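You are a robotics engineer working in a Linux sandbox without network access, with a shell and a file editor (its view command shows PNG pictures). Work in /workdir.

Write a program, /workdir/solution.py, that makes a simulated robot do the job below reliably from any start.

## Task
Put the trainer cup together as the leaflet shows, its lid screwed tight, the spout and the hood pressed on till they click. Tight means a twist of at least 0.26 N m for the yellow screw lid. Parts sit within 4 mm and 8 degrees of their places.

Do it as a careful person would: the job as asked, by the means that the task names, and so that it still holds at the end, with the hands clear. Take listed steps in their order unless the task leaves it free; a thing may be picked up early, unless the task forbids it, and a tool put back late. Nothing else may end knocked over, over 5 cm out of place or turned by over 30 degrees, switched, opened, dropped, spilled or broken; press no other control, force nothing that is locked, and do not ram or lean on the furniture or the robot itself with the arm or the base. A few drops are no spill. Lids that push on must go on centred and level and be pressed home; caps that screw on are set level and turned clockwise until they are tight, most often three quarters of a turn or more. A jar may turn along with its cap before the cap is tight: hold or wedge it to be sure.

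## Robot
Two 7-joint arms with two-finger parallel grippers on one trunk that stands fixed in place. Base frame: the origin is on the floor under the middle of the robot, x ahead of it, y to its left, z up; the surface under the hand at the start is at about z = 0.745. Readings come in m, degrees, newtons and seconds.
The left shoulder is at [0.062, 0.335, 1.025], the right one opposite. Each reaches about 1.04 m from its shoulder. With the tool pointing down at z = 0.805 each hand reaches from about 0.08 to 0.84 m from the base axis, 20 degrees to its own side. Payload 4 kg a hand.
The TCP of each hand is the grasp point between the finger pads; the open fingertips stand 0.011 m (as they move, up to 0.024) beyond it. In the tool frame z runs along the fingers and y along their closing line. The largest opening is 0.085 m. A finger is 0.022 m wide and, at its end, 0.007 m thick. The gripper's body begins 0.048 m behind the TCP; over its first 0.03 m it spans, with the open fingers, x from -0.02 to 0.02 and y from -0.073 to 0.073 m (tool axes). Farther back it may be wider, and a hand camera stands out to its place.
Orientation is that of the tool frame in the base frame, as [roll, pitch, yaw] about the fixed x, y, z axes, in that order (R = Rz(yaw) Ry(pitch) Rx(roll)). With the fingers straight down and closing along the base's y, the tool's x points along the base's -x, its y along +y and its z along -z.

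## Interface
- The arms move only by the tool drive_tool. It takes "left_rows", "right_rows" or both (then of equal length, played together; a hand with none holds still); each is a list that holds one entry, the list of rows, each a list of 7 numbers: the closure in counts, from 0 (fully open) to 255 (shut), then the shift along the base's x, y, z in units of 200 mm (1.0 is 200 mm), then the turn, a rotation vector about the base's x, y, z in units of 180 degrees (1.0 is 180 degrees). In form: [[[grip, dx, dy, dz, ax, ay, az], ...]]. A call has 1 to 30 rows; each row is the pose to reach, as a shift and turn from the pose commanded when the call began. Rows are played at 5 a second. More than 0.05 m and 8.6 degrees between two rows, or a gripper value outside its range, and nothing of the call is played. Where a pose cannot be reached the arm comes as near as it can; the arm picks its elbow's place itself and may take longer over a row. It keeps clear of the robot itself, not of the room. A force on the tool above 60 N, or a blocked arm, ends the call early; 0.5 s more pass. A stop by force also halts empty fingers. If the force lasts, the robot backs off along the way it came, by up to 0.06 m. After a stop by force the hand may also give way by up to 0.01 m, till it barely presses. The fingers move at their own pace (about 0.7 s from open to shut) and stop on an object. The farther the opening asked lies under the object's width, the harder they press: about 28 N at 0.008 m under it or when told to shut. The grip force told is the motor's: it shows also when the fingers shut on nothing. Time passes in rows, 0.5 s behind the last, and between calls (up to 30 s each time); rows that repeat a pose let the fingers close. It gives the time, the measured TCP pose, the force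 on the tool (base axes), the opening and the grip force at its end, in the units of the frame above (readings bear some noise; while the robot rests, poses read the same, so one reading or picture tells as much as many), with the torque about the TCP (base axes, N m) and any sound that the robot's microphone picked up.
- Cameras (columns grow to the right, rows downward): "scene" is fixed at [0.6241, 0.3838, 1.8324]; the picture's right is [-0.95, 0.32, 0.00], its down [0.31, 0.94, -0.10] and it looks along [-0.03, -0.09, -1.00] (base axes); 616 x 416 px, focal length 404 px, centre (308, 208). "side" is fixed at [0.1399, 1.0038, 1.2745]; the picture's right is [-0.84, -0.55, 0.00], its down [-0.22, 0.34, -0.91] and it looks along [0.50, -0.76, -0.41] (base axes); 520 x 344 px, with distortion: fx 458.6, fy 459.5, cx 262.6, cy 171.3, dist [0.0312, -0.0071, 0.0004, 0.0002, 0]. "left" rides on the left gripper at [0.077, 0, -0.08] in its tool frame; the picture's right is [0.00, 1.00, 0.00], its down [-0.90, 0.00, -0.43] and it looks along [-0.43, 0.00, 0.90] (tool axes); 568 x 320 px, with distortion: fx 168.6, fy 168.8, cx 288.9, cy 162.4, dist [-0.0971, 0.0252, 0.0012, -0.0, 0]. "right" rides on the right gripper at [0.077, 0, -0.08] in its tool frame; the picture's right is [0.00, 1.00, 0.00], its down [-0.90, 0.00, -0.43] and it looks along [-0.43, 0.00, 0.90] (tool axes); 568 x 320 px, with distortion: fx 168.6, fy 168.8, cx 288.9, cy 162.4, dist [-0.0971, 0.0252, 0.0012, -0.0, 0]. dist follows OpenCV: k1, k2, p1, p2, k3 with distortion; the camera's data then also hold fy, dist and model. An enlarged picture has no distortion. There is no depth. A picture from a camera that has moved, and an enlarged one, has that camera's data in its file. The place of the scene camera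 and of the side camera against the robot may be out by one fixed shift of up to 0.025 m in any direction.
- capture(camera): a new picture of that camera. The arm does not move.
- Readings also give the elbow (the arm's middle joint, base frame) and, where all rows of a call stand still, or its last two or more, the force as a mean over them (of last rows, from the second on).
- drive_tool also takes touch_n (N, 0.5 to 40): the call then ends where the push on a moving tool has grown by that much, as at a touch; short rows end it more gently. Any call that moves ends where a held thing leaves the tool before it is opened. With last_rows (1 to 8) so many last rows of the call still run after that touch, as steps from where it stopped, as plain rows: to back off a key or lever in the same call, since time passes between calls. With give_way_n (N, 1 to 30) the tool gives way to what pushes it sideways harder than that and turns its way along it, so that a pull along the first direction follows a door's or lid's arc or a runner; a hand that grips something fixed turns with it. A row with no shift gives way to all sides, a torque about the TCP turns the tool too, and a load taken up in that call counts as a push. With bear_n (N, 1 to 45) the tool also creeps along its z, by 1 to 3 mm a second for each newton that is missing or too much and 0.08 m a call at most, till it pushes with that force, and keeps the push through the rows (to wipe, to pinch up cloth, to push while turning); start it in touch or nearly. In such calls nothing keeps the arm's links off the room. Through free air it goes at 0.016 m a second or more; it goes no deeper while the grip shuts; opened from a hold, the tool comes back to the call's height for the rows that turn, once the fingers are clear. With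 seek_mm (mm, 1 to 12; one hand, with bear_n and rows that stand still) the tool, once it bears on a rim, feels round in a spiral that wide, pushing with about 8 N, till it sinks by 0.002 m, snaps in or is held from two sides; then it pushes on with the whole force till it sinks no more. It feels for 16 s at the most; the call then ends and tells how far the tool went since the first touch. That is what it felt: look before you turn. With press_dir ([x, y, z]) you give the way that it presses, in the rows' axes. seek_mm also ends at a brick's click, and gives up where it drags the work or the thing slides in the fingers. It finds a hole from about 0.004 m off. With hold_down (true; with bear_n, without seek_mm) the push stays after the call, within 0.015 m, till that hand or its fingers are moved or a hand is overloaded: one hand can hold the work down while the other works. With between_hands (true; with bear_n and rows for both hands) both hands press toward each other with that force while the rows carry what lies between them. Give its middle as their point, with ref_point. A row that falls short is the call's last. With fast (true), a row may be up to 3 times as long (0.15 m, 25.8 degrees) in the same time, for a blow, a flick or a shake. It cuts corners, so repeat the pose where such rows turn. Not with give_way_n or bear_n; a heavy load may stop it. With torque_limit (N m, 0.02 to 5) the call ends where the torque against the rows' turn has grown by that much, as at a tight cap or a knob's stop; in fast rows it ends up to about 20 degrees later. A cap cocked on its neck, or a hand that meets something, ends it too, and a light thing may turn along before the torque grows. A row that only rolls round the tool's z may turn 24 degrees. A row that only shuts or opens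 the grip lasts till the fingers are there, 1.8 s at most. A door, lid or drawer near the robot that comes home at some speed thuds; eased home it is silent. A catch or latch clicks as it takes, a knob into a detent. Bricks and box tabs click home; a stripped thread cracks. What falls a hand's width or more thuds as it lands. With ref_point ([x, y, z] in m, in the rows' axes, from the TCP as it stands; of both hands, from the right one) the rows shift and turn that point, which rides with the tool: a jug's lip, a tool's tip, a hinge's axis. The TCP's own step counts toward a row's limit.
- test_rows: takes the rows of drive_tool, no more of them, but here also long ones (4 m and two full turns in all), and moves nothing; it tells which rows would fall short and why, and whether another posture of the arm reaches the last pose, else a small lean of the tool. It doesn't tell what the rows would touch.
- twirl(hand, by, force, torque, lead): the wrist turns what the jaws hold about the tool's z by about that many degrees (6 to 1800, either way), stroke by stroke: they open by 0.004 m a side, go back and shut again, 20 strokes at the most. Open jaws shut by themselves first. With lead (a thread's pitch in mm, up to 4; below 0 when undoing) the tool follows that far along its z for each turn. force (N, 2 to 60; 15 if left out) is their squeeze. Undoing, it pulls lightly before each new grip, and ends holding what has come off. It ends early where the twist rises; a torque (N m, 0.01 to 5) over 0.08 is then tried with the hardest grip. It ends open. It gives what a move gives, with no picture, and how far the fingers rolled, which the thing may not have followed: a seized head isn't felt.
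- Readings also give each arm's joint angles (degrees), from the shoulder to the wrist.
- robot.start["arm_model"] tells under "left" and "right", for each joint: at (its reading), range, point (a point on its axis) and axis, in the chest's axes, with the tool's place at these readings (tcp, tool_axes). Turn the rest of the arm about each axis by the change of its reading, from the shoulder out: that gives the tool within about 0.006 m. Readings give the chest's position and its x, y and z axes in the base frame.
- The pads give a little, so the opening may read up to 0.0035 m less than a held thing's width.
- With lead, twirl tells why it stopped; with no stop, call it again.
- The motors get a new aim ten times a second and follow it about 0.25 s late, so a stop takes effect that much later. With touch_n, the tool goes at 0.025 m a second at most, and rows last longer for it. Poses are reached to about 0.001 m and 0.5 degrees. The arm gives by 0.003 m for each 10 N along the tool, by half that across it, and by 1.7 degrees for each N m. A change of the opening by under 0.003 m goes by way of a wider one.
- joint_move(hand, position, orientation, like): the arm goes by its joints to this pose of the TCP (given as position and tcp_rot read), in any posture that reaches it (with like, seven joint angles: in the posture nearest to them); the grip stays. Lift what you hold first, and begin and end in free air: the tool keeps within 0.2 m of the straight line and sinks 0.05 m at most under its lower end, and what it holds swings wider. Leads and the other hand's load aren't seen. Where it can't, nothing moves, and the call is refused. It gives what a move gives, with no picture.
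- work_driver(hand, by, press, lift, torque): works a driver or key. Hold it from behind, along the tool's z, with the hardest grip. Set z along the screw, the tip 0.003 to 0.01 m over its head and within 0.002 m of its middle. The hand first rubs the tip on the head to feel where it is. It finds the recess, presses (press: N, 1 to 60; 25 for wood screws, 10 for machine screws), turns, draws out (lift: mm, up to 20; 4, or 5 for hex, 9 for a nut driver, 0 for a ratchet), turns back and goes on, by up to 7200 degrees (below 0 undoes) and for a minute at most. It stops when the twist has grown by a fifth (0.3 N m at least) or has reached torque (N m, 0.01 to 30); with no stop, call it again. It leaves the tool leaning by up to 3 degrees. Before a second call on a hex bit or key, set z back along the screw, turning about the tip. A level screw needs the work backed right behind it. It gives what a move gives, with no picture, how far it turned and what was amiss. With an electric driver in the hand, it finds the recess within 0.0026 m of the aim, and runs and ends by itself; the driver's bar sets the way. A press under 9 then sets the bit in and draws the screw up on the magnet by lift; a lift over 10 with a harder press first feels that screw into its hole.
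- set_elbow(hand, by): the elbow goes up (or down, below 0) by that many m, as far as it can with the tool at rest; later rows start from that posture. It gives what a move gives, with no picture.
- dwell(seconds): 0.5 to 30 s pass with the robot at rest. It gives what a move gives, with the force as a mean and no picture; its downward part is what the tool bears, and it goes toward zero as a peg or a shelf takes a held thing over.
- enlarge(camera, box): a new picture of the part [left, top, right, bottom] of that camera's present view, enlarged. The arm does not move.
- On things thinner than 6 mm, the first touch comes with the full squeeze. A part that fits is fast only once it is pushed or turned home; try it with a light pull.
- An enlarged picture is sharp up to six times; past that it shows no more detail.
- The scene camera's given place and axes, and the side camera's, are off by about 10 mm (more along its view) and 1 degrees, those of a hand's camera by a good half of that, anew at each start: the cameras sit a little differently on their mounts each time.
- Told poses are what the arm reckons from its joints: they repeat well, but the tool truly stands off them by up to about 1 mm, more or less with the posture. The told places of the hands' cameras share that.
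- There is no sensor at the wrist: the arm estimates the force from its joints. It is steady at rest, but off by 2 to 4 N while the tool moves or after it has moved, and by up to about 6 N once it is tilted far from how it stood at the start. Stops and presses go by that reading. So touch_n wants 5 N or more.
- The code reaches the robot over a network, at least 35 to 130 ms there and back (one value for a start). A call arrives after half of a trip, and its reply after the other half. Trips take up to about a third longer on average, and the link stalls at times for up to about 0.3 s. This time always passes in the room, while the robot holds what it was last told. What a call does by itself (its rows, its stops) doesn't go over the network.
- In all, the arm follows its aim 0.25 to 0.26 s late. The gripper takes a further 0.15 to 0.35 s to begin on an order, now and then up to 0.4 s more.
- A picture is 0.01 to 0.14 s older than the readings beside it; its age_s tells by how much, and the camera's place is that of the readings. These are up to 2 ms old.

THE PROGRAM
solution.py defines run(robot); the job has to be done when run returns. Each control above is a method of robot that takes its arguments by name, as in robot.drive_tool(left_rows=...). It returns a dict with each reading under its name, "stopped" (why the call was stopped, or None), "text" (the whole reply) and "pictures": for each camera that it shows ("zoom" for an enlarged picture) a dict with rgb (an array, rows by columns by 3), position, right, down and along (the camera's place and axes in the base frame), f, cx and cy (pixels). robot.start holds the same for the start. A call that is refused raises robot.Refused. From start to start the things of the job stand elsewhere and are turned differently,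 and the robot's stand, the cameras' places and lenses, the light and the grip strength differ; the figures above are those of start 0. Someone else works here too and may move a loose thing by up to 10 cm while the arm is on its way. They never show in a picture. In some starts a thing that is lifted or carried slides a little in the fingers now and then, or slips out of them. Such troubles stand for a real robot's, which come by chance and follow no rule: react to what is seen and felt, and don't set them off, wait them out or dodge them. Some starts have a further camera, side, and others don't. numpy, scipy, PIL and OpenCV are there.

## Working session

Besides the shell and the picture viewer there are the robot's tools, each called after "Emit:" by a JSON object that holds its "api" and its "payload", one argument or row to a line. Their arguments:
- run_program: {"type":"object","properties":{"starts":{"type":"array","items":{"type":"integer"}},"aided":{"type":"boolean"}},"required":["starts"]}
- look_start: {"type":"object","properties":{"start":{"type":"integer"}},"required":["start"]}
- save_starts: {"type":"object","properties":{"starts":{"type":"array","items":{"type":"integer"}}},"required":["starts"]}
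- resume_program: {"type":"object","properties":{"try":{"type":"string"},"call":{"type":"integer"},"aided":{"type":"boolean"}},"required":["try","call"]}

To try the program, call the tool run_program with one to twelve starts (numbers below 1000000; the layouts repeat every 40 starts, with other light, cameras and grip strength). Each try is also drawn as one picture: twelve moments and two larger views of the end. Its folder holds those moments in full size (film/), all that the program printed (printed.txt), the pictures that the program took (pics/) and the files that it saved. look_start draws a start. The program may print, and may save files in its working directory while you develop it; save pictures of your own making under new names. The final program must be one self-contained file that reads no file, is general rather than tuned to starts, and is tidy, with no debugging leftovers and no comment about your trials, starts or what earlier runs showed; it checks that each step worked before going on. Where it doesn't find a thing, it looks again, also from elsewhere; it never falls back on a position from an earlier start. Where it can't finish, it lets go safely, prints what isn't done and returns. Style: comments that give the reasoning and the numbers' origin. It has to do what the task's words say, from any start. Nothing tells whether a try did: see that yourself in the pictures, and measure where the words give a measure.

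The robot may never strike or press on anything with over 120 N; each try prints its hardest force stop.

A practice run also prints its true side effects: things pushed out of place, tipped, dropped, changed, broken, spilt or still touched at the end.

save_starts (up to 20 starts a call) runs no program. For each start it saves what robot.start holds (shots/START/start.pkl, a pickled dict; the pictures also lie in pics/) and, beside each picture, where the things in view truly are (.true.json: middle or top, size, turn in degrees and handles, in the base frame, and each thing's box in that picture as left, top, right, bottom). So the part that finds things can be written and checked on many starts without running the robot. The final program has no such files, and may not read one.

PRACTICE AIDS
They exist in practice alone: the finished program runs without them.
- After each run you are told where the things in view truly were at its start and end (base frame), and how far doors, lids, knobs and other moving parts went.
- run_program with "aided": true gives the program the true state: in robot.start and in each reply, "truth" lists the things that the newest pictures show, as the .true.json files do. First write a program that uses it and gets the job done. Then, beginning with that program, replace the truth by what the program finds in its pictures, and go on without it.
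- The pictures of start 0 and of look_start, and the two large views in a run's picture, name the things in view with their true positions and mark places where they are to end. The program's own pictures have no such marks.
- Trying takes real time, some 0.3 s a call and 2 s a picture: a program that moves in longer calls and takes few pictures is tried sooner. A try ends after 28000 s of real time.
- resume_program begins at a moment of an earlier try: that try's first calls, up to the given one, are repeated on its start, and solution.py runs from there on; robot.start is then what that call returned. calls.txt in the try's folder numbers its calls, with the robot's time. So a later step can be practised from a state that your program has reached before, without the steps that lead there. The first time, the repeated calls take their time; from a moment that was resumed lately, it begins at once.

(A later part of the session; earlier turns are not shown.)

```bash
cd /workdir; ls dev; echo; cat dev/drop.py; cat dev/trace.py; grep -l "test_rows" -r runs/*/calls.txt | head
```

```text
__pycache__
a.png
b.png
build.sh
col.py
dims.py
drop.py
ev.sh
exp.py
exp_kin.py
exp_lid.py
exp_swing.py
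force_ring.py
kin.py
lib0.py
old_p1.py
old_p2.py
old_p4.py
old_vision.py
p1_vision.py
p2_find.py
p3_arm.py
p4_job.py
rect.png
rect.py
resume_seal.py
sum.sh
t_bear.py
t_bench.py
t_bright.py
t_bright2.py
t_cal.py
t_cast.py
t_col.py
t_edge.py
t_find.py
t_gate.py
t_hold.py
t_joint.py
t_lid.py
t_loose.py
t_margin.py
t_mock.py
t_ring.py
t_shape.py
t_slide.py
t_straw.py
t_straw2.py
t_straw3.py
t_straw4.py
t_take.py
t_turns.py
t_wood.py
tab.py
tools.py
trace.py
v_blue_trainer_cup_side.png
v_blue_trainer_cup_under.png
v_green_fruit_basket_side.png
v_green_fruit_basket_under.png
v_orange_handle_ring_side.png
v_orange_handle_ring_under.png
v_pink_seal_ring_side.png
v_pink_seal_ring_under.png
v_purple_hood_side.png
v_purple_hood_under.png
v_teal_spout_side.png
v_teal_spout_under.png
v_white_inner_straw_side.png
v_white_inner_straw_under.png
v_yellow_screw_lid_side.png
v_yellow_screw_lid_under.png



# ================================================================ DEV ONLY: forced drops, to practise the recovery
_START=int(_os.getcwd().split('start')[-1]); _rng=np.random.default_rng(_START+@SEED@)
_PENDING=set(@PARTS@); _NEAR=@NEAR@
_travel0=Arm.travel; _play0=Arm.play
def _travel1(s,*a,**k):
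    p=s.load()
    if p and p.name in _PENDING: _PENDING.discard(p.name); _S['armed']=p
    return _travel0(s,*a,**k)
def _play1(s,poses,**o):
    p=_S.pop('armed',None)
    if p:
        d=np.array([distance(T[:3,3],poses[-1][:3,3]) for T in poses])
        if _rng.random()<_NEAR: k=int(np.argmax(d<_rng.uniform(.0,.06)))-2
        else: k=int(_rng.integers(0,len(poses)-2))
        _S['drop']=[max(k,0),p,s.width]
    return _play0(s,poses,**o)
Arm.travel=_travel1; Arm.play=_play1
_get0=_Robot.__getattr__
def _get1(s,k):
    f=_get0(s,k)
    def g(**kw):
        if k=='drive_tool' and _S.get('drop'):
            rows=kw['left_rows'][0]; n,p,w=_S['drop']
            if n>=len(rows): _S['drop'][0]-=len(rows); return f(**kw)
            _S['drop']=None; shut=rows[0][0]; wide=int(255*(1-(w+.006)/OPEN))
            r=f(left_rows=[[[wide if i>=n else shut,*row[1:]] for i,row in enumerate(rows[:n+3])]])
            r=f(left_rows=[[[wide,0,0,0,0,0,0]]*5+[[shut,0,0,0,0,0,0]]*2])
            _log('FORCED DROP',p.name,np.array(r['left_position'])*1000); r['stopped']='stopped (forced drop of %s)'%p.name
            return r
        return f(**kw)
    return g
_Robot.__getattr__=_get1


# ================================================================ DEV TRACE (not in the final file)
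import pickle as _pk, time as _tm, traceback as _tb, os as _os
_N={'cup':'blue trainer cup','handle ring':'orange handle ring','fruit basket':'green fruit basket','straw':'white inner straw','seal ring':'pink seal ring','screw lid':'yellow screw lid','spout':'teal spout','hood':'purple hood'}
_T={}; _S={'clock':0,'n':0,'depth':0,'fits':0}; _LOG=open('trace.txt','w'); _FITS=[]
np.set_printoptions(precision=1,suppress=True,linewidth=220)
def _log(*a): print('%6.1f #%-3d'%(_S['clock'],_S['n']),' '*_S['depth'],*a,file=_LOG,flush=True)
def _nm(x):
    if isinstance(x,Part): return x.name
    if isinstance(x,np.ndarray): return str((x[:3,3]*1000).round())+' b%.0f'%bearing_of(x)+' t%.0f'%(180-lean(x)) if x.shape==(4,4) else str(x*1000)
    return repr(x)[:40]
class _Robot:
    def __init__(s,r): s._r=r; s.start=r.start; s.Refused=r.Refused
    def __getattr__(s,k):
        def f(**kw):
            try: r=getattr(s._r,k)(**kw)
            except s._r.Refused as e: _log('REFUSED',k,e); raise
            _S['n']+=1; _S['clock']=r.get('clock',_S['clock'])
            for t in r.get('truth') or []: _T[t['name']]=dict(t,n=_S['n'])
            notes=[l[:150] for l in r['text'].split('\n') if not l.startswith(('clock','left_','right_','chest','left joints allow','right joints allow','taken','stopped'))]
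            if k=='dwell': _S.setdefault('tq',[]).append((r['left_torque'][2],r['right_torque'][2]))
            if k=='dwell' and len(_S['tq'])==5: _log('tq',(np.mean(_S['tq'],0)*100).round(),(np.std(_S['tq'],0)*100).round()); _S['tq']=[]
            if k!='enlarge' and k!='dwell':
                h='left' if 'left_rows' in kw or kw.get('hand')=='left' else 'right'
                _log('.',k[:5],h[0],len(kw.get(h+'_rows',[[]])[0]),{a:b for a,b in kw.items() if a in('touch_n','bear_n','torque_limit')} or '',np.array(r[h+'_position'])*1000,'o%.1f g%.0f'%(r[h+'_opening']*1000,r[h+'_gripper_force']),'F',np.array(r[h+'_ft_force']),'q',np.array(r[h+'_joint angles']).round().astype(int),('el %s'%(np.array(r['right_elbow'])*100).round() if h=='right' else ''),(r['stopped'] or '')[:90],notes or '')
            return r
        return f
def _err(p):
    t=_T.get(_N[p.name])
    if t is None or t['n']<_S['n']-5: return ''
    return 'err%s tilt %.1f/%s'%((p.middle()-t['centre'])*1000,lean(p.place()),t['tilt'])+(' yaw %.1f/%s'%(heading(p.place()[:3,0]),t['yaw']) if p in (RING,CUP) else '')
def _overlay(view,parts):
    im=np.clip(view.rgb,0,255).astype('u1').copy()
    for part in parts:
        p,uv,n=view.outline(part); o,seen=view.edges(part,uv,n,4)
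        for q,a,s in zip(uv,o,seen):
            cv2.circle(im,tuple(map(int,q*8)),8,(0,255,0) if s and abs(a)<1.2 else (255,255,0) if s and abs(a)<2.5 else (255,0,0),-1,cv2.LINE_AA,3)
    return im
_fit=fit
def fit(sightings,unknown,reaches=(8,4,2,1)):
    if _S.get('quiet'): return _fit(sightings,unknown,reaches)
    return _report(sightings,unknown,_fit(sightings,unknown,reaches))
def _report(sightings,unknown,shares,note=''):
    _S['fits']+=1
    views=list(dict.fromkeys(v for v,_ in sightings))
    _log('FIT',_S['fits'],' '.join('%s%.2f'%(p.name.split()[-1][:2],s) for (v,p),s in zip(sightings,shares))+note)
    for b in unknown:
        if isinstance(b,Camera): _log('     cam',b.pose[:3,3]*1000,turn_vector(b.pose[:3,:3])*10)
        else: _log('     ',b.name,b.position()*1000,'lean %.1f'%lean(b.place()),_err(b),('held %s %s'%(carry(b.pose,b.pivot)*1000,np.degrees(b.pose[:2,2])) if isinstance(b.carrier,Arm) else ''))
    _os.makedirs('fits',exist_ok=True)
    cv2.imwrite('fits/%03d.jpg'%_S['fits'],np.hstack([cv2.copyMakeBorder(i,0,330-i.shape[0],0,0,0) for i in [_overlay(v,[p for w,p in sightings if w is v]) for v in views]])[...,::-1])
    return shares
_refit=refit
def refit(sightings,unknown,part):
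    _S['quiet']=True; t0=_tm.time()
    try: r=_refit(sightings,unknown,part)
    finally: _S['quiet']=False
    _report(sightings,unknown,r,' %.1fs'%(_tm.time()-t0)); return r
_locate=locate
def locate(part,views,*a,**k):
    _S['quiet']=True
    try: r=_locate(part,views,*a,**k)
    finally: _S['quiet']=False
    _log('locate',part.name,'%.2f'%r,part.position()*1000,'lean %.0f'%lean(part.place()),_err(part),(_T.get(_N[part.name]) or {}).get('centre') if k.get('any_way') else ''); return r
_View=View.__init__
def _vi(s,picture,camera,fingers):
    _View(s,picture,camera,fingers)
    _FITS.append(dict(n=_S['n'],zoom=picture,mount=camera.pose,cast=camera.cast,fingers=fingers,truth=dict(_T),parts={p.name:p.place() for p in PARTS}))
View.__init__=_vi
def _wrap(name):
    f=getattr(Job,name)
    def g(s,*a,**k):
        _log('>',name,*[_nm(x) for x in a if not isinstance(x,(list,View))]); _S['depth']+=1
        try:
            r=f(s,*a,**k)
        except Exception as e:
            _S['depth']-=1; _log('! ',name,repr(e)[:200]); raise
        _S['depth']-=1
        if r is not None and not isinstance(r,(list,View)): _log('<',name,_nm(r))
        return r
    setattr(Job,name,g)
for _k in ('explore','search','pick','plan_grip','close_on','take','stand_up','swoop','choose_site','read_turns','held_turn','swing_handles','square_handles','offer','press','sits','join','screw','twist','park_right','recover','tighten','place_cup','face_bear','withdraw','find_cup','examine','turn_over','set_down','plan_side_grip','choose_spot','adjust'):
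    if hasattr(Job,_k): _wrap(_k)
_run=run
def run(robot):
    t0=_tm.time()
    try: _run(_Robot(robot))
    except Exception: _log(_tb.format_exc()); print(_tb.format_exc()[-160:])
    _pk.dump(_FITS,open('views.pkl','wb')); print('real %.0f cpu %.0f'%(_tm.time()-t0,_tm.process_time()))
runs/005_start0/calls.txt
runs/036_start1/calls.txt
```

```bash
cd /workdir && cat dev/t_take.py | head -80; cat dev/t_mock.py | head -150; cat dev/ev.sh
```

```text
exec(open('/workdir/dev/t_mock.py').read().split('job.left.swing(*S.READY)')[0])
for p in (S.SEAL,S.LID,S.SPOUT,S.HOOD): p.carrier=None; p.known=False; job.seated.remove(p)
job.left.swing(*S.READY); C=S.CUP.position()
for p in (S.SEAL,S.LID,S.SPOUT,S.HOOD):
  for rad in (p.radius+.031,.075,.095):
    out=[]
    for ang in range(-10,350,20):
        p.put(S.pose(C+S.turn(S.UP*ang)@(rad,0,0))); p.known=True
        if p is not S.SEAL and S.room(S.carry(p.place(),p.points[p.points[:,2]>.036]),job.columns(without=p),1)<-.002: continue
        g=job.plan_grip(p)
        if g is None: out.append('%d:none'%ang); continue
        r.set('left',g); job.left.note(r.rep()); job.left.aim(g); job.left.width=p.width; job.left.set_fingers(p.width); r.path=[]
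        gap=lambda: S.outside_by(S.carry(S.RING.place(),S.RING.points)[:,:2],S.carry(p.place(),p.points)[:,:2]).min()*1000
        g0=gap(); job.take(p)
        if r.path: out.append('%d:%.0f>%.0f h%.0f d%.0f'%(ang,g0,gap(),1000*min(S.room(S.carry(T,S.hand_points(o)),job.columns(),1) for T,o in r.path),1000*S.distance(r.path[-1][0][:3,3],g[:3,3])))
    print(p.name,round(rad*1000),out)
  p.carrier=None; p.known=False
import sys; sys.path.insert(0,'/workdir/dev')
from t_shape import *
from scipy.spatial.transform import Rotation as Ro
S=load('p1_vision.py','p2_find.py','p3_arm.py','p4_job.py')
F=views_of('049_start176'); f=[f for f in F if f['n']==283][0]
class R:
    Refused=KeyError
    def __init__(s):
        s.start=pickle.load(open(sorted(glob.glob('/workdir/shots/*/start.pkl'))[0],'rb')); s.r={k:v for k,v in s.start.items() if k.startswith(('left_','right_'))}; s.path=[]
    def T(s,h): return S.pose(s.r[h+'_position'],Ro.from_euler('xyz',s.r[h+'_tcp_rot'],degrees=True).as_matrix())
    def set(s,h,T): s.r[h+'_position']=T[:3,3].tolist(); s.r[h+'_tcp_rot']=Ro.from_matrix(T[:3,:3]).as_euler('xyz',degrees=True).tolist()
    def rep(s): return dict(s.r,text='',stopped=None)
    def drive_tool(s,**k):
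        h='left' if 'left_rows' in k else 'right'; T0=s.T(h); last=np.zeros(6)
        for r in k[h+'_rows'][0]:
            d=np.array(r[1:])-last; last=np.array(r[1:]); assert np.linalg.norm(d[:3])*.2<=.05 and np.linalg.norm(d[3:])*180<=8.7,d
            T=S.moved(T0,np.array(r[1:4])*.2,np.array(r[4:])*180); s.set(h,T); s.r[h+'_opening']=S.OPEN*(1-r[0]/255)
            if h=='left': s.path.append((T,s.r['left_opening']))
        return s.rep()
    def joint_move(s,hand,position,orientation,like): s.r[hand+'_position']=position; s.r[hand+'_tcp_rot']=orientation; return s.rep()
    def dwell(s,seconds): return s.rep()
    def enlarge(s,camera,box): return dict(s.rep(),pictures={'zoom':f['zoom']})
r=R(); job=S.Job(r); job.right.camera.pose=f['mount']; job.right.camera.cast=f['cast']
for p in S.PARTS: p.put(f['parts'][p.name]); p.known=True
for p in S.PARTS[1:]:
    p.put(p.place() if p not in (S.SPOUT,S.HOOD) else S.pose([*S.CUP.position()[:2],S.TABLE+p.seat]),S.CUP); job.seated.append(p)
job.left.swing(*S.READY); job.over_cup(-10); job.check_handles(); print('askew',S.askew(),S.heading(S.CUP.place()[:3,0]),job.held_turn())
for a in (25,-25,60):
    r.path=[]; job.swing_handles(a); g={}
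    for T,o in r.path:
        for p in (S.LID,S.HOOD,S.CUP):
            P=S.carry(S.inverse(p.place()),S.carry(T,S.hand_points(o)))
            g[p.name]=min(g.get(p.name,9),min((P@fc[:,:3].T+fc[:,3]).max(1).min() for fc in p.faces))
    print(a,len(r.path),{k:round(v*1000,1) for k,v in g.items()},'lowest',min(T[2,3] for T,o in r.path),'reach',max(job.left.strain(T) for T,o in r.path))
job.turned=525; print(job.tighten(),job.turned)
#!/bin/bash
# events only
grep -E "FORCED|! |turn_over|plan_side_grip \[|choose_spot \[|> join|> search|< examine|locate.*\] *$|REFUSED|< close_on|< sits|find_cup [TF]" /workdir/runs/$1/trace.txt | grep -v -E "! +(join|pick|offer|turn_over|place_cup|recover|stand) " | sed -e 's/  */ /g' -e 's/\[ /[/g' | cut -c1-${W:-150}
```

```bash
cd /workdir && cat runs/036_start1/printed.txt | head -40 | cut -c1-600; grep -n "test_rows" -B8 -A8 runs/036_start1/solution.py | tail -60; cat runs/005_start0/printed.txt | head -30 | cut -c1-500
```

```text
A in [120, -82, 76, 77, 30, 110, 86] el [28, 68, 109] 
 direct [-9, 17, 1, 88, 0, 76, 0] el [18, 35, 143] 
A cart [-45, 49, -35, 75, -11, 102, 134] el [28, 55, 130] 
 upright [-10, 17, 0, 88, 0, 76, 0] el [18, 36, 143] 
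 swing [-10, 17, 0, 88, 0, 76, 0] el [18, 36, 143] 
B in [-65, -7, -131, 127, 50, 65, -124] el [2, 29, 144] 
 direct [-9, 17, 0, 88, 0, 76, 0] el [18, 35, 143] 
B cart [-39, -23, -90, 127, 33, 51, -104] el [-8, 23, 141] 
 upright [-23, 18, -17, 87, 5, 75, -5] el [17, 38, 143] 
 swing [-10, 17, 0, 88, 0, 76, -1] el [18, 36, 143] 
C in [134, -60, 54, 124, 45, 99, 99] el [32, 59, 124] 
 direct [-8, 17, 3, 88, -1, 75, 1] el [18, 35, 143] 
C cart [-68, 26, -103, 121, 27, 67, 142] el [11, 50, 141] 
 upright [-32, 20, -32, 87, 11, 77, -11] el [18, 41, 142] 
 swing [-10, 17, 0, 88, 0, 76, 0] el [18, 36, 143] 
{'stopped': None, 'text': 'left hand would fall short: row 2, 3 (row 2: joint 4 at its end (1 is at the shoulder); short by 0.322 m and 0.0 degrees; another posture of the arm reaches the last pose)', 'left hand would fall short': 'row 2, 3 (row 2: joint 4 at its end (1 is at the shoulder); short by 0.322 m and 0.0 degrees; another posture of the arm reaches the last pose)', 'truth': [{'name': 'blue trainer cup', 'centre': [0.5, 0.177, 0.799], 'size': [0.058, 0.058, 0.108], 'yaw': 129.0, 'tilt': 0, 'foot_top_z': [0.745, 0.853]}, {'name': 'orange handle ring', 'centre': [0.449, 0.526, 0.775], '
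{'stopped': None, 'text': 'every row is in reach', 'every row is in reach': '', 'truth': [{'name': 'blue trainer cup', 'centre': [0.5, 0.177, 0.799], 'size': [0.058, 0.058, 0.108], 'yaw': 129.0, 'tilt': 0, 'foot_top_z': [0.745, 0.853]}, {'name': 'orange handle ring', 'centre': [0.449, 0.526, 0.775], 'size': [0.12, 0.06, 0.056], 'yaw': 132.0, 'tilt': 2, 'foot_top_z': [0.745, 0.806]}, {'name': 'green fruit basket', 'centre': [0.431, 0.314, 0.777], 'size': [0.048, 0.048, 0.063], 'yaw': -128.0, 'tilt': 0, 'foot_top_z': [0.745, 0.808]}, {'name': 'white inner straw', 'centre': [0.579, 0.424, 0.813],
1585-                        ('C',pose((0.308,0.279,0.98),tool_axes(170,0)),[141,-84,82,144,81,89,62])):
1586-        if not attempt(name+' in',lambda:L.swing(T,like)):
1587-            attempt(name+' cart',lambda:L.travel(T,[],TABLE+.2))
1588-        if attempt(' direct',lambda:L.swing(*READY)): attempt(name+' cart',lambda:L.travel(T,[],TABLE+.2))
1589-        attempt(' upright',lambda:L.drive(*L.route(READY[0],[],TABLE+.2)))
1590-        if attempt(' swing',lambda:L.swing(*READY)): continue
1591-        attempt(' elbow',lambda:L.call('set_elbow',hand='left',by=0.4)['text'][-200:])
1592-        attempt(' swing',lambda:L.swing(*READY))
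1593:    r=robot.test_rows(left_rows=[[[0,0,0,-.5,0,0,0],[0,3,0,-.5,0,0,0],[0,0,0,0,0,0,.5]]]); print({k:v for k,v in r.items() if k!='pictures'})
1594:    r=robot.test_rows(left_rows=[[[0,0,0,-.5,0,0,0]]]); print({k:v for k,v in r.items() if k!='pictures'})
/workdir/runs/005_start0
2.207258701324463 ['stopped', 'text', 'clock', 'left_position', 'left_tcp_rot', 'left_ft_force', 'left_torque', 'left_opening', 'left_gripper_force', 'left_joint angles', 'left_elbow', 'right_position', 'right_tcp_rot', 'right_ft_force', 'right_torque', 'right_opening', 'right_gripper_force', 'right_joint angles', 'right_elbow', "right joints allow a turn about the tool's z of", 'chest position', 'chest axes', 'truth', 'pictures'] []
clock: 2.7
left_position: [0.4238, 0.4321, 1.1273]
left_tcp_rot: [180.0, 0.1, 179.9]
left_ft_force: [0.9, 0.2, 0.9]
left_torque: [0.06, 0.06, 0.07]
left_opening: 0.0853
left_gripper_force: 0.0
left_joint angles: [19.1, 9.6, 43.0, 83.2, -6.5, 89.7, -156.4]
left_elbow: [0.132, 0.3119, 1.439]
right_position: [0.3, -0.3504, 1.0499]
right_tcp_rot: [179.9, 0.1, 180.0]
right_ft_force: [0.4, 1.3, -1.4]
right_torque: [-0.13, 0.01, 0.12]
right_opening: 0.0853
right_gripper_force: 0.0
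right_joint angles: [34.9, -11.7, 32.5, 114.5, 6.3, 75.4, 175.5]
right_elbow: [-0.0039, -0.3819, 1.437]
right joints allow a turn about the tool's z of: [360.0, 0.0]
chest position: [0.0001, -0.0002, 1.0247]
chest axes: [[1.0, 0.0, 0.0], [0.0, 1.0, 0.0001], [0.0, -0.0001, 1.0]]
 left t 7.2 p [0.4241, 0.4323, 1.1273] r [-179.8, 0.1, 23.4] F [-0.8, 1.5, -0.1] T [-0.22, -0.1, 0.07] o 0.0853 0.1 q [3.4, 8.7, 23.3, 82.6, -3.3, 89.5, -3.7]
 left t 9.9 p [0.6587, 0.3002, 1.1009] r [179.7, -25.1, 0.2] F [1.2, 1.5, 0.5] T [-0.21, 0.23, -0.11] o 0.0853 0.1 q [13.8, 21.8, 16.1, 74.9, -7.0, 59.0, 2.0]
 left t 11.4 p [0.6612, 0.2995, 1.0997] r [179.7, -25.0, 0.2] F [1.3, 2.0, 1.0] T [-0.46, 0.33, -0.12] o 0.0853 0.0 q [13.7, 22.2, 16.0, 74.6, -7.1, 59.0, 2.0]
1.0381855964660645 taken
{'stopped': None, 'text': 'left hand would fall short: row 1 (row 1: joint 4 at its end (1 is at the shoulder); short by 0.112 m and 0.0 degrees; no clear posture reaches the last pose from here; it does with the tool turned by [-19.0, -21.0, -9.0] degrees about the base axes)', 'left hand would fall short': 'row 1 (row 1: joint 4 at its end (1 is at the shoulder); short by 0.112 m and 0.0 degrees; no clear posture reaches the last pose from here; it does with the tool turned by [-19.0, -21.0, -
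```

```bash
cd /workdir && for d in runs/0{39,40,41,42,43,44,45,47,49,50,51}_*; do [ -f $d/trace.txt ] && grep -A14 "> set_down" $d/trace.txt | grep -E "set_down|choose_spot \[|joint|! " | sed -e 's/  */ /g' -e 's/\[ /[/g' | cut -c1-150 | sed "s|^|${d#runs/} |"; done | head -120
```

```text
040_start122  249.7 #140 > set_down cup
040_start122  249.7 #140 < choose_spot [380. 366. 858.] b-120 t0
040_start122  261.5 #143 . joint l 0 [379.9 365.9 1040.2] o48.4 g37 F [0. 0.3 -0.1] q [-10 3 -4 105 0 72 126] 
040_start122  279.0 #150 . joint l 0 [479.9 399.9 1039.7] o62.4 g0 F [-0.8 -0.3 -0.5] q [-9 17 0 88 0 75 0] 
040_start122  324.2 #175 > set_down handle ring
040_start122  324.2 #175 < choose_spot [326. 528. 782.] b-100 t45
040_start122  340.9 #178 . joint l 0 [326.1 528.9 1039.9] o9.6 g40 F [0.9 0.5 0.6] q [-76 38 -40 80 -6 104 136] 
040_start122  359.2 #185 . joint l 0 [480.3 400. 1040.4] o21.6 g0 F [-0.3 0.6 -1.4] q [-11 17 -2 87 0 76 0] 
040_start122  759.5 #397 > set_down straw
040_start122  759.5 #397 < choose_spot [404. 497. 835.] b-80 t60
040_start122  769.4 #400 . joint l 0 [404.8 497. 1040.1] o10.4 g40 F [0. -0.6 2.5] q [-87 55 -65 83 -9 89 108] 
040_start122  787.1 #407 . joint l 0 [480.1 400.5 1039.4] o25.2 g0 F [-1.2 1.9 0.5] q [-10 17 0 88 0 75 0] 
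040_start122 1251.5 #671 > set_down spout
040_start122 1251.5 #671 < choose_spot [392. 387. 769.] b-120 t60
040_start122 1263.8 #674 . joint l 0 [392. 386.6 1040.2] o27.6 g34 F [1.1 1.2 -0.2] q [-61 56 -63 77 -3 106 117] 
040_start122 1282.0 #681 . joint l 0 [480.2 400. 1040.5] o42.8 g0 F [-1.3 0. 0.9] q [-10 17 -1 87 0 76 -1] 
040_start122 1449.7 #783 > set_down hood
040_start122 1449.7 #783 < choose_spot [411. 411. 779.] b-100 t60
040_start122 1461.2 #786 . joint l 0 [410.5 411.1 1040.1] o53.6 g39 F [-0.5 1.1 1.4] q [-62 44 -38 82 -22 99 128] 
040_start122 1479.3 #793 . joint l 0 [480. 400.1 1040.1] o67.7 g0 F [-1.4 0.1 0.3] q [-10 17 -1 87 0 76 -1] 
040_start122 1522.3 #818 > set_down hood
040_start122 1522.3 #818 < choose_spot [410. 436. 780.] b-100 t60
040_start122 1530.6 #821 . joint l 0 [410.3 436.1 1039.8] o53.6 g32 F [-0.8 0. 0.6] q [-62 45 -36 79 -21 102 129] 
040_start122 1548.6 #828 . joint l 0 [480.1 400. 1040.1] o68.4 g0 F [-0.9 0.4 -0.1] q [-10 17 0 88 0 76 0] 
040_start123  246.8 #138 > set_down cup
040_start123  246.8 #138 < choose_spot [352. 451. 858.] b-120 t0
040_start123  259.3 #141 . joint l 0 [352.6 450.5 1039.4] o48.0 g26 F [0.3 -2.7 0.1] q [-11 2 12 106 0 72 143] 
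040_start123  277.2 #148 . joint l 0 [480.6 400.3 1039.7] o62.4 g0 F [-1.3 -1. 0. ] q [-9 17 1 88 0 76 0] 
040_start125  457.3 #249 > set_down straw
040_start125  457.3 #249 < choose_spot [355. 467. 836.] b-100 t60
040_start125  472.2 #252 . joint l 0 [354.9 467.4 1039.8] o10.0 g37 F [0.1 0.8 -4.3] q [-71 43 -37 83 -17 104 133] 
040_start125  490.0 #259 . joint l 0 [480.3 399.9 1039.9] o25.2 g0 F [-1.4 -0.3 -1.7] q [-10 17 0 88 0 76 0] 
040_start125  828.0 #441 > set_down screw lid
040_start125  828.0 #441 < choose_spot [464. 422. 771.] b-120 t1
040_start125  839.5 #444 . joint l 0 [464.3 422.6 1040.1] o58.8 g33 F [-0.5 -0.4 -2.4] q [-14 16 -1 89 0 76 133] 
040_start125  857.1 #451 . joint l 0 [480. 400.2 1040.3] o72.8 g0 F [0.3 -1. -1.9] q [-9 17 1 88 0 76 0] 
040_start125  962.5 #528 > set_down screw lid
040_start125  962.5 #528 < choose_spot [464. 422. 771.] b-120 t0
040_start125  974.5 #531 . joint l 0 [464.3 422.1 1039.8] o58.8 g34 F [-0.5 -0.1 -2.1] q [-15 16 -2 90 1 75 132] 
040_start125  992.3 #538 . joint l 0 [479.6 400.3 1039.9] o72.8 g0 F [-1.2 0.3 -1.4] q [-10 17 0 88 0 76 0] 
040_start125 1089.7 #601 > set_down screw lid
040_start125 1089.7 #601 < choose_spot [464. 422. 771.] b-120 t1
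040_start125 1101.4 #604 . joint l 0 [464.2 422.5 1039.9] o58.8 g33 F [-0.9 -0.7 -1.1] q [-14 16 -1 90 0 75 133] 
040_start125 1119.4 #611 . joint l 0 [479.8 400.4 1039.8] o72.8 g0 F [-0.7 -1. -1.4] q [-9 17 1 88 0 75 0] 
040_start125 1230.4 #674 > set_down screw lid
040_start125 1230.4 #674 < choose_spot [461. 418. 765.] b-120 t21
040_start125 1242.0 #677 . joint l 0 [460.9 418. 1039.7] o58.8 g33 F [-2. -0.5 -0.1] q [62 15 76 105 1 57 131] 
040_start125 1259.6 #684 . joint l 0 [479.3 400.2 1039.9] o72.8 g0 F [-2.7 -0.7 -1. ] q [-8 17 2 88 0 76 0] 
040_start126  209.1 #120 > set_down cup
040_start126  209.1 #120 < choose_spot [379. 449. 858.] b-120 t0
040_start126  221.3 #123 . joint l 0 [379.3 449.3 1040. ] o48.3 g24 F [0.2 -0.2 -2.6] q [-24 6 -4 102 1 73 140] 
040_start126  239.1 #130 . joint l 0 [480. 400.6 1040.2] o62.4 g0 F [0.1 0.6 -0.7] q [-8 17 2 88 -1 76 1] 
040_start126  336.5 #185 > set_down handle ring
040_start126  336.5 #185 < choose_spot [378. 567. 779.] b-80 t60
040_start126  340.8 #187 REFUSED joint_move it found no way there; nothing moved
040_start126  351.9 #190 . joint l 0 [378.3 566.9 1039.8] o9.3 g26 F [1.3 0.2 1.4] q [-78 48 -34 72 -22 105 127] 
040_start126  579.1 #319 > set_down fruit basket
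040_start126  579.1 #319 < choose_spot [414. 403. 784.] b60 t45
040_start126  592.9 #322 . joint l 0 [413.4 403.4 1039.7] o38.7 g26 F [1.5 -1.1 3.4] q [-49 39 -35 76 -10 104 -46] 
040_start126  606.6 #329 . joint l 0 [479.9 400.4 1040.2] o51.9 g0 F [0. 1. 0.1] q [-10 17 0 88 0 76 0] 
040_start126  859.8 #474 > set_down seal ring
040_start126  859.8 #474 < choose_spot [411. 400. 768.] b-120 t0
040_start126  879.4 #477 . joint l 0 [411.2 400.1 1039.8] o47.7 g24 F [0.1 0.4 -0.8] q [-16 8 -4 99 0 73 131] 
040_start126  897.2 #484 . joint l 0 [479.8 400.5 1040.5] o61.5 g0 F [0.1 0. -1.7] q [-9 17 2 88 -1 76 0] 
040_start126  938.2 #509 > set_down seal ring
040_start126  938.2 #509 < choose_spot [407. 394. 768.] b-120 t0
040_start126  956.8 #512 . joint l 0 [407.2 393.6 1040.1] o37.2 g0 F [0. 0.3 -0.3] q [-13 7 -3 100 0 73 130] 
040_start126  974.7 #519 . joint l 0 [480. 400.1 1040.1] o61.2 g0 F [-0.3 0.2 -1.2] q [-8 17 2 88 0 76 0] 
040_start126 1014.5 #544 > set_down seal ring
040_start126 1014.5 #544 < choose_spot [435. 450. 767.] b-120 t0
040_start126 1032.1 #547 . joint l 0 [435.5 450.3 1039.9] o46.8 g23 F [0. -0.6 -0.4] q [-19 13 -2 93 0 74 138] 
040_start126 1050.5 #554 . joint l 0 [479.9 399.8 1040.2] o62.1 g0 F [0. 0.4 -1.8] q [-8 17 2 88 -1 76 0] 
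040_start126 1091.7 #579 > set_down seal ring
040_start126 1091.7 #579 < choose_spot [436. 450. 768.] b-120 t0
040_start126 1110.7 #582 . joint l 0 [435.4 450.6 1039.9] o47.1 g23 F [1.2 0.7 -0.5] q [-18 12 -1 94 0 74 137] 
040_start126 1129.1 #589 . joint l 0 [479.9 400.3 1039.9] o61.2 g0 F [1.6 0.8 -0.5] q [-8 17 2 88 -1 76 0] 
040_start126 1168.7 #614 > set_down seal ring
040_start126 1168.7 #614 < choose_spot [436. 450. 767.] b-120 t0
040_start126 1186.1 #617 . joint l 0 [435.9 449.5 1039.8] o47.1 g23 F [0.6 0. -1.3] q [-19 12 -1 93 1 74 137] 
040_start126 1204.2 #624 . joint l 0 [480.3 399.9 1040. ] o61.2 g0 F [-0.3 0.7 0.1] q [-9 17 2 87 -1 76 0] 
040_start126 1244.4 #649 > set_down seal ring
040_start126 1244.4 #649 < choose_spot [436. 450. 767.] b-120 t0
040_start126 1262.5 #652 . joint l 0 [435.3 450.1 1039.8] o47.7 g24 F [0.4 0.1 -0.6] q [-18 13 1 93 0 74 138] 
040_start126 1281.1 #659 . joint l 0 [480.2 399.9 1040. ] o61.2 g0 F [-0.9 0.1 0.3] q [-8 17 2 88 -1 76 0] 
040_start126 1322.0 #684 > set_down seal ring
040_start126 1322.0 #684 < choose_spot [436. 450. 767.] b-120 t0
040_start126 1330.7 #687 . joint l 0 [436.4 450.3 1040.5] o37.2 g0 F [0.1 0. 0.4] q [-19 12 -1 93 0 74 -85] stopped (left hand): the held thing left the tool; the 
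040_start126 1330.7 #687 ! swoop Trouble('the left arm was stopped (left hand): the held thing left the tool; the commanded pose is now the measured one')
040_start126 1330.7 #687 ! set_down Trouble('the left arm was stopped (left hand): the held thing left the tool; the commanded pose is now the measured one')
040_start126 1330.7 #687 ! turn_over Trouble('the left arm was stopped (left hand): the held thing left the tool; the commanded pose is now the measured one')
040_start126 1330.7 #687 ! stand_up Trouble('the left arm was stopped (left hand): the held thing left the tool; the commanded pose is now the measured one')
040_start126 1330.7 #687 ! join Trouble('the left arm was stopped (left hand): the held thing left the tool; the commanded pose is now the measured one')
040_start126 1380.3 #719 > set_down seal ring
040_start126 1380.3 #719 < choose_spot [434. 450. 767.] b-120 t0
040_start126 1396.2 #722 . joint l 0 [434.1 449.7 1040.4] o47.7 g24 F [-0.2 -0.5 -0.9] q [-18 12 0 93 0 74 138] 
040_start126 1414.6 #729 . joint l 0 [480.5 400.2 1040.2] o61.5 g0 F [0.9 0.6 -0.6] q [-9 17 1 87 0 76 0] 
040_start126 1455.3 #754 > set_down seal ring
040_start126 1455.3 #754 < choose_spot [436. 450. 767.] b-120 t0
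040_start126 1473.9 #757 . joint l 0 [436.2 449.8 1040.2] o46.8 g22 F [-0.2 0.7 1. ] q [-19 13 -2 93 0 74 138] 
040_start126 1492.1 #764 . joint l 0 [479.5 399.8 1040.1] o62.1 g0 F [0.7 1. 0.6] q [-9 17 1 88 0 76 0] 
040_start126 1527.3 #789 > set_down seal ring
040_start126 1527.3 #789 < choose_spot [435. 449. 768.] b-120 t0
040_start126 1539.6 #792 . joint l 0 [434.8 449.7 1040.4] o46.8 g23 F [-0.4 0.6 -0.7] q [-18 13 0 93 0 74 138] 
040_start126 1558.1 #799 . joint l 0 [480.4 400.1 1040.1] o62.1 g0 F [-0.5 0.2 0.7] q [-9 17 1 87 0 76 0] 
040_start126 1597.2 #824 > set_down seal ring
040_start126 1597.2 #824 < choose_spot [435. 450. 767.] b-120 t0
040_start126 1614.3 #827 . joint l 0 [435.7 449.6 1039.6] o47.1 g24 F [1.1 0.6 -2.1] q [-19 13 -1 93 0 74 138] 
040_start126 1633.0 #834 . joint l 0 [479.9 399.8 1040.2] o61.2 g0 F [0.2 0.2 -0.5] q [-9 17 1 87 0 76 0] 
040_start126 1674.2 #859 > set_down seal ring
040_start126 1674.2 #859 < choose_spot [436. 450. 767.] b-120 t0
040_start126 1693.1 #862 . joint l 0 [436.3 450.6 1040.5] o46.8 g23 F [-0.2 -0.2 -0.8] q [-18 13 1 93 0 74 138] 
040_start126 1694.6 #863 ! swoop Trouble('the left hand was stopped in row 5 (left hand): the held thing left the tool; the commanded pose is now the measured one'
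040_start126 1694.6 #863 ! set_down Trouble('the left hand was stopped in row 5 (left hand): the held thing left the tool; the commanded pose is now the measured o
040_start126 1694.6 #863 ! turn_over Trouble('the left hand was stopped in row 5 (left hand): the held thing left the tool; the commanded pose is now the measured 
040_start126 1694.6 #863 ! stand_up Trouble('the left hand was stopped in row 5 (left hand): the held thing left the tool; the commanded pose is now the measured o
040_start126 1694.6 #863 ! join Trouble('the left hand was stopped in row 5 (left hand): the held thing left the tool; the commanded pose is now the measured one')
040_start127  426.3 #240 > set_down cup
040_start127  426.3 #240 < choose_spot [380. 449. 858.] b-120 t0
040_start127  438.9 #243 . joint l 0 [379.4 449.3 1040.6] o48.3 g18 F [0.6 -0.5 -1.6] q [-25 6 -4 102 0 73 140] 
040_start127  456.3 #250 . joint l 0 [479.7 400.4 1040.3] o62.7 g0 F [-1. 2. -0.1] q [-8 17 2 88 0 76 0] 
```

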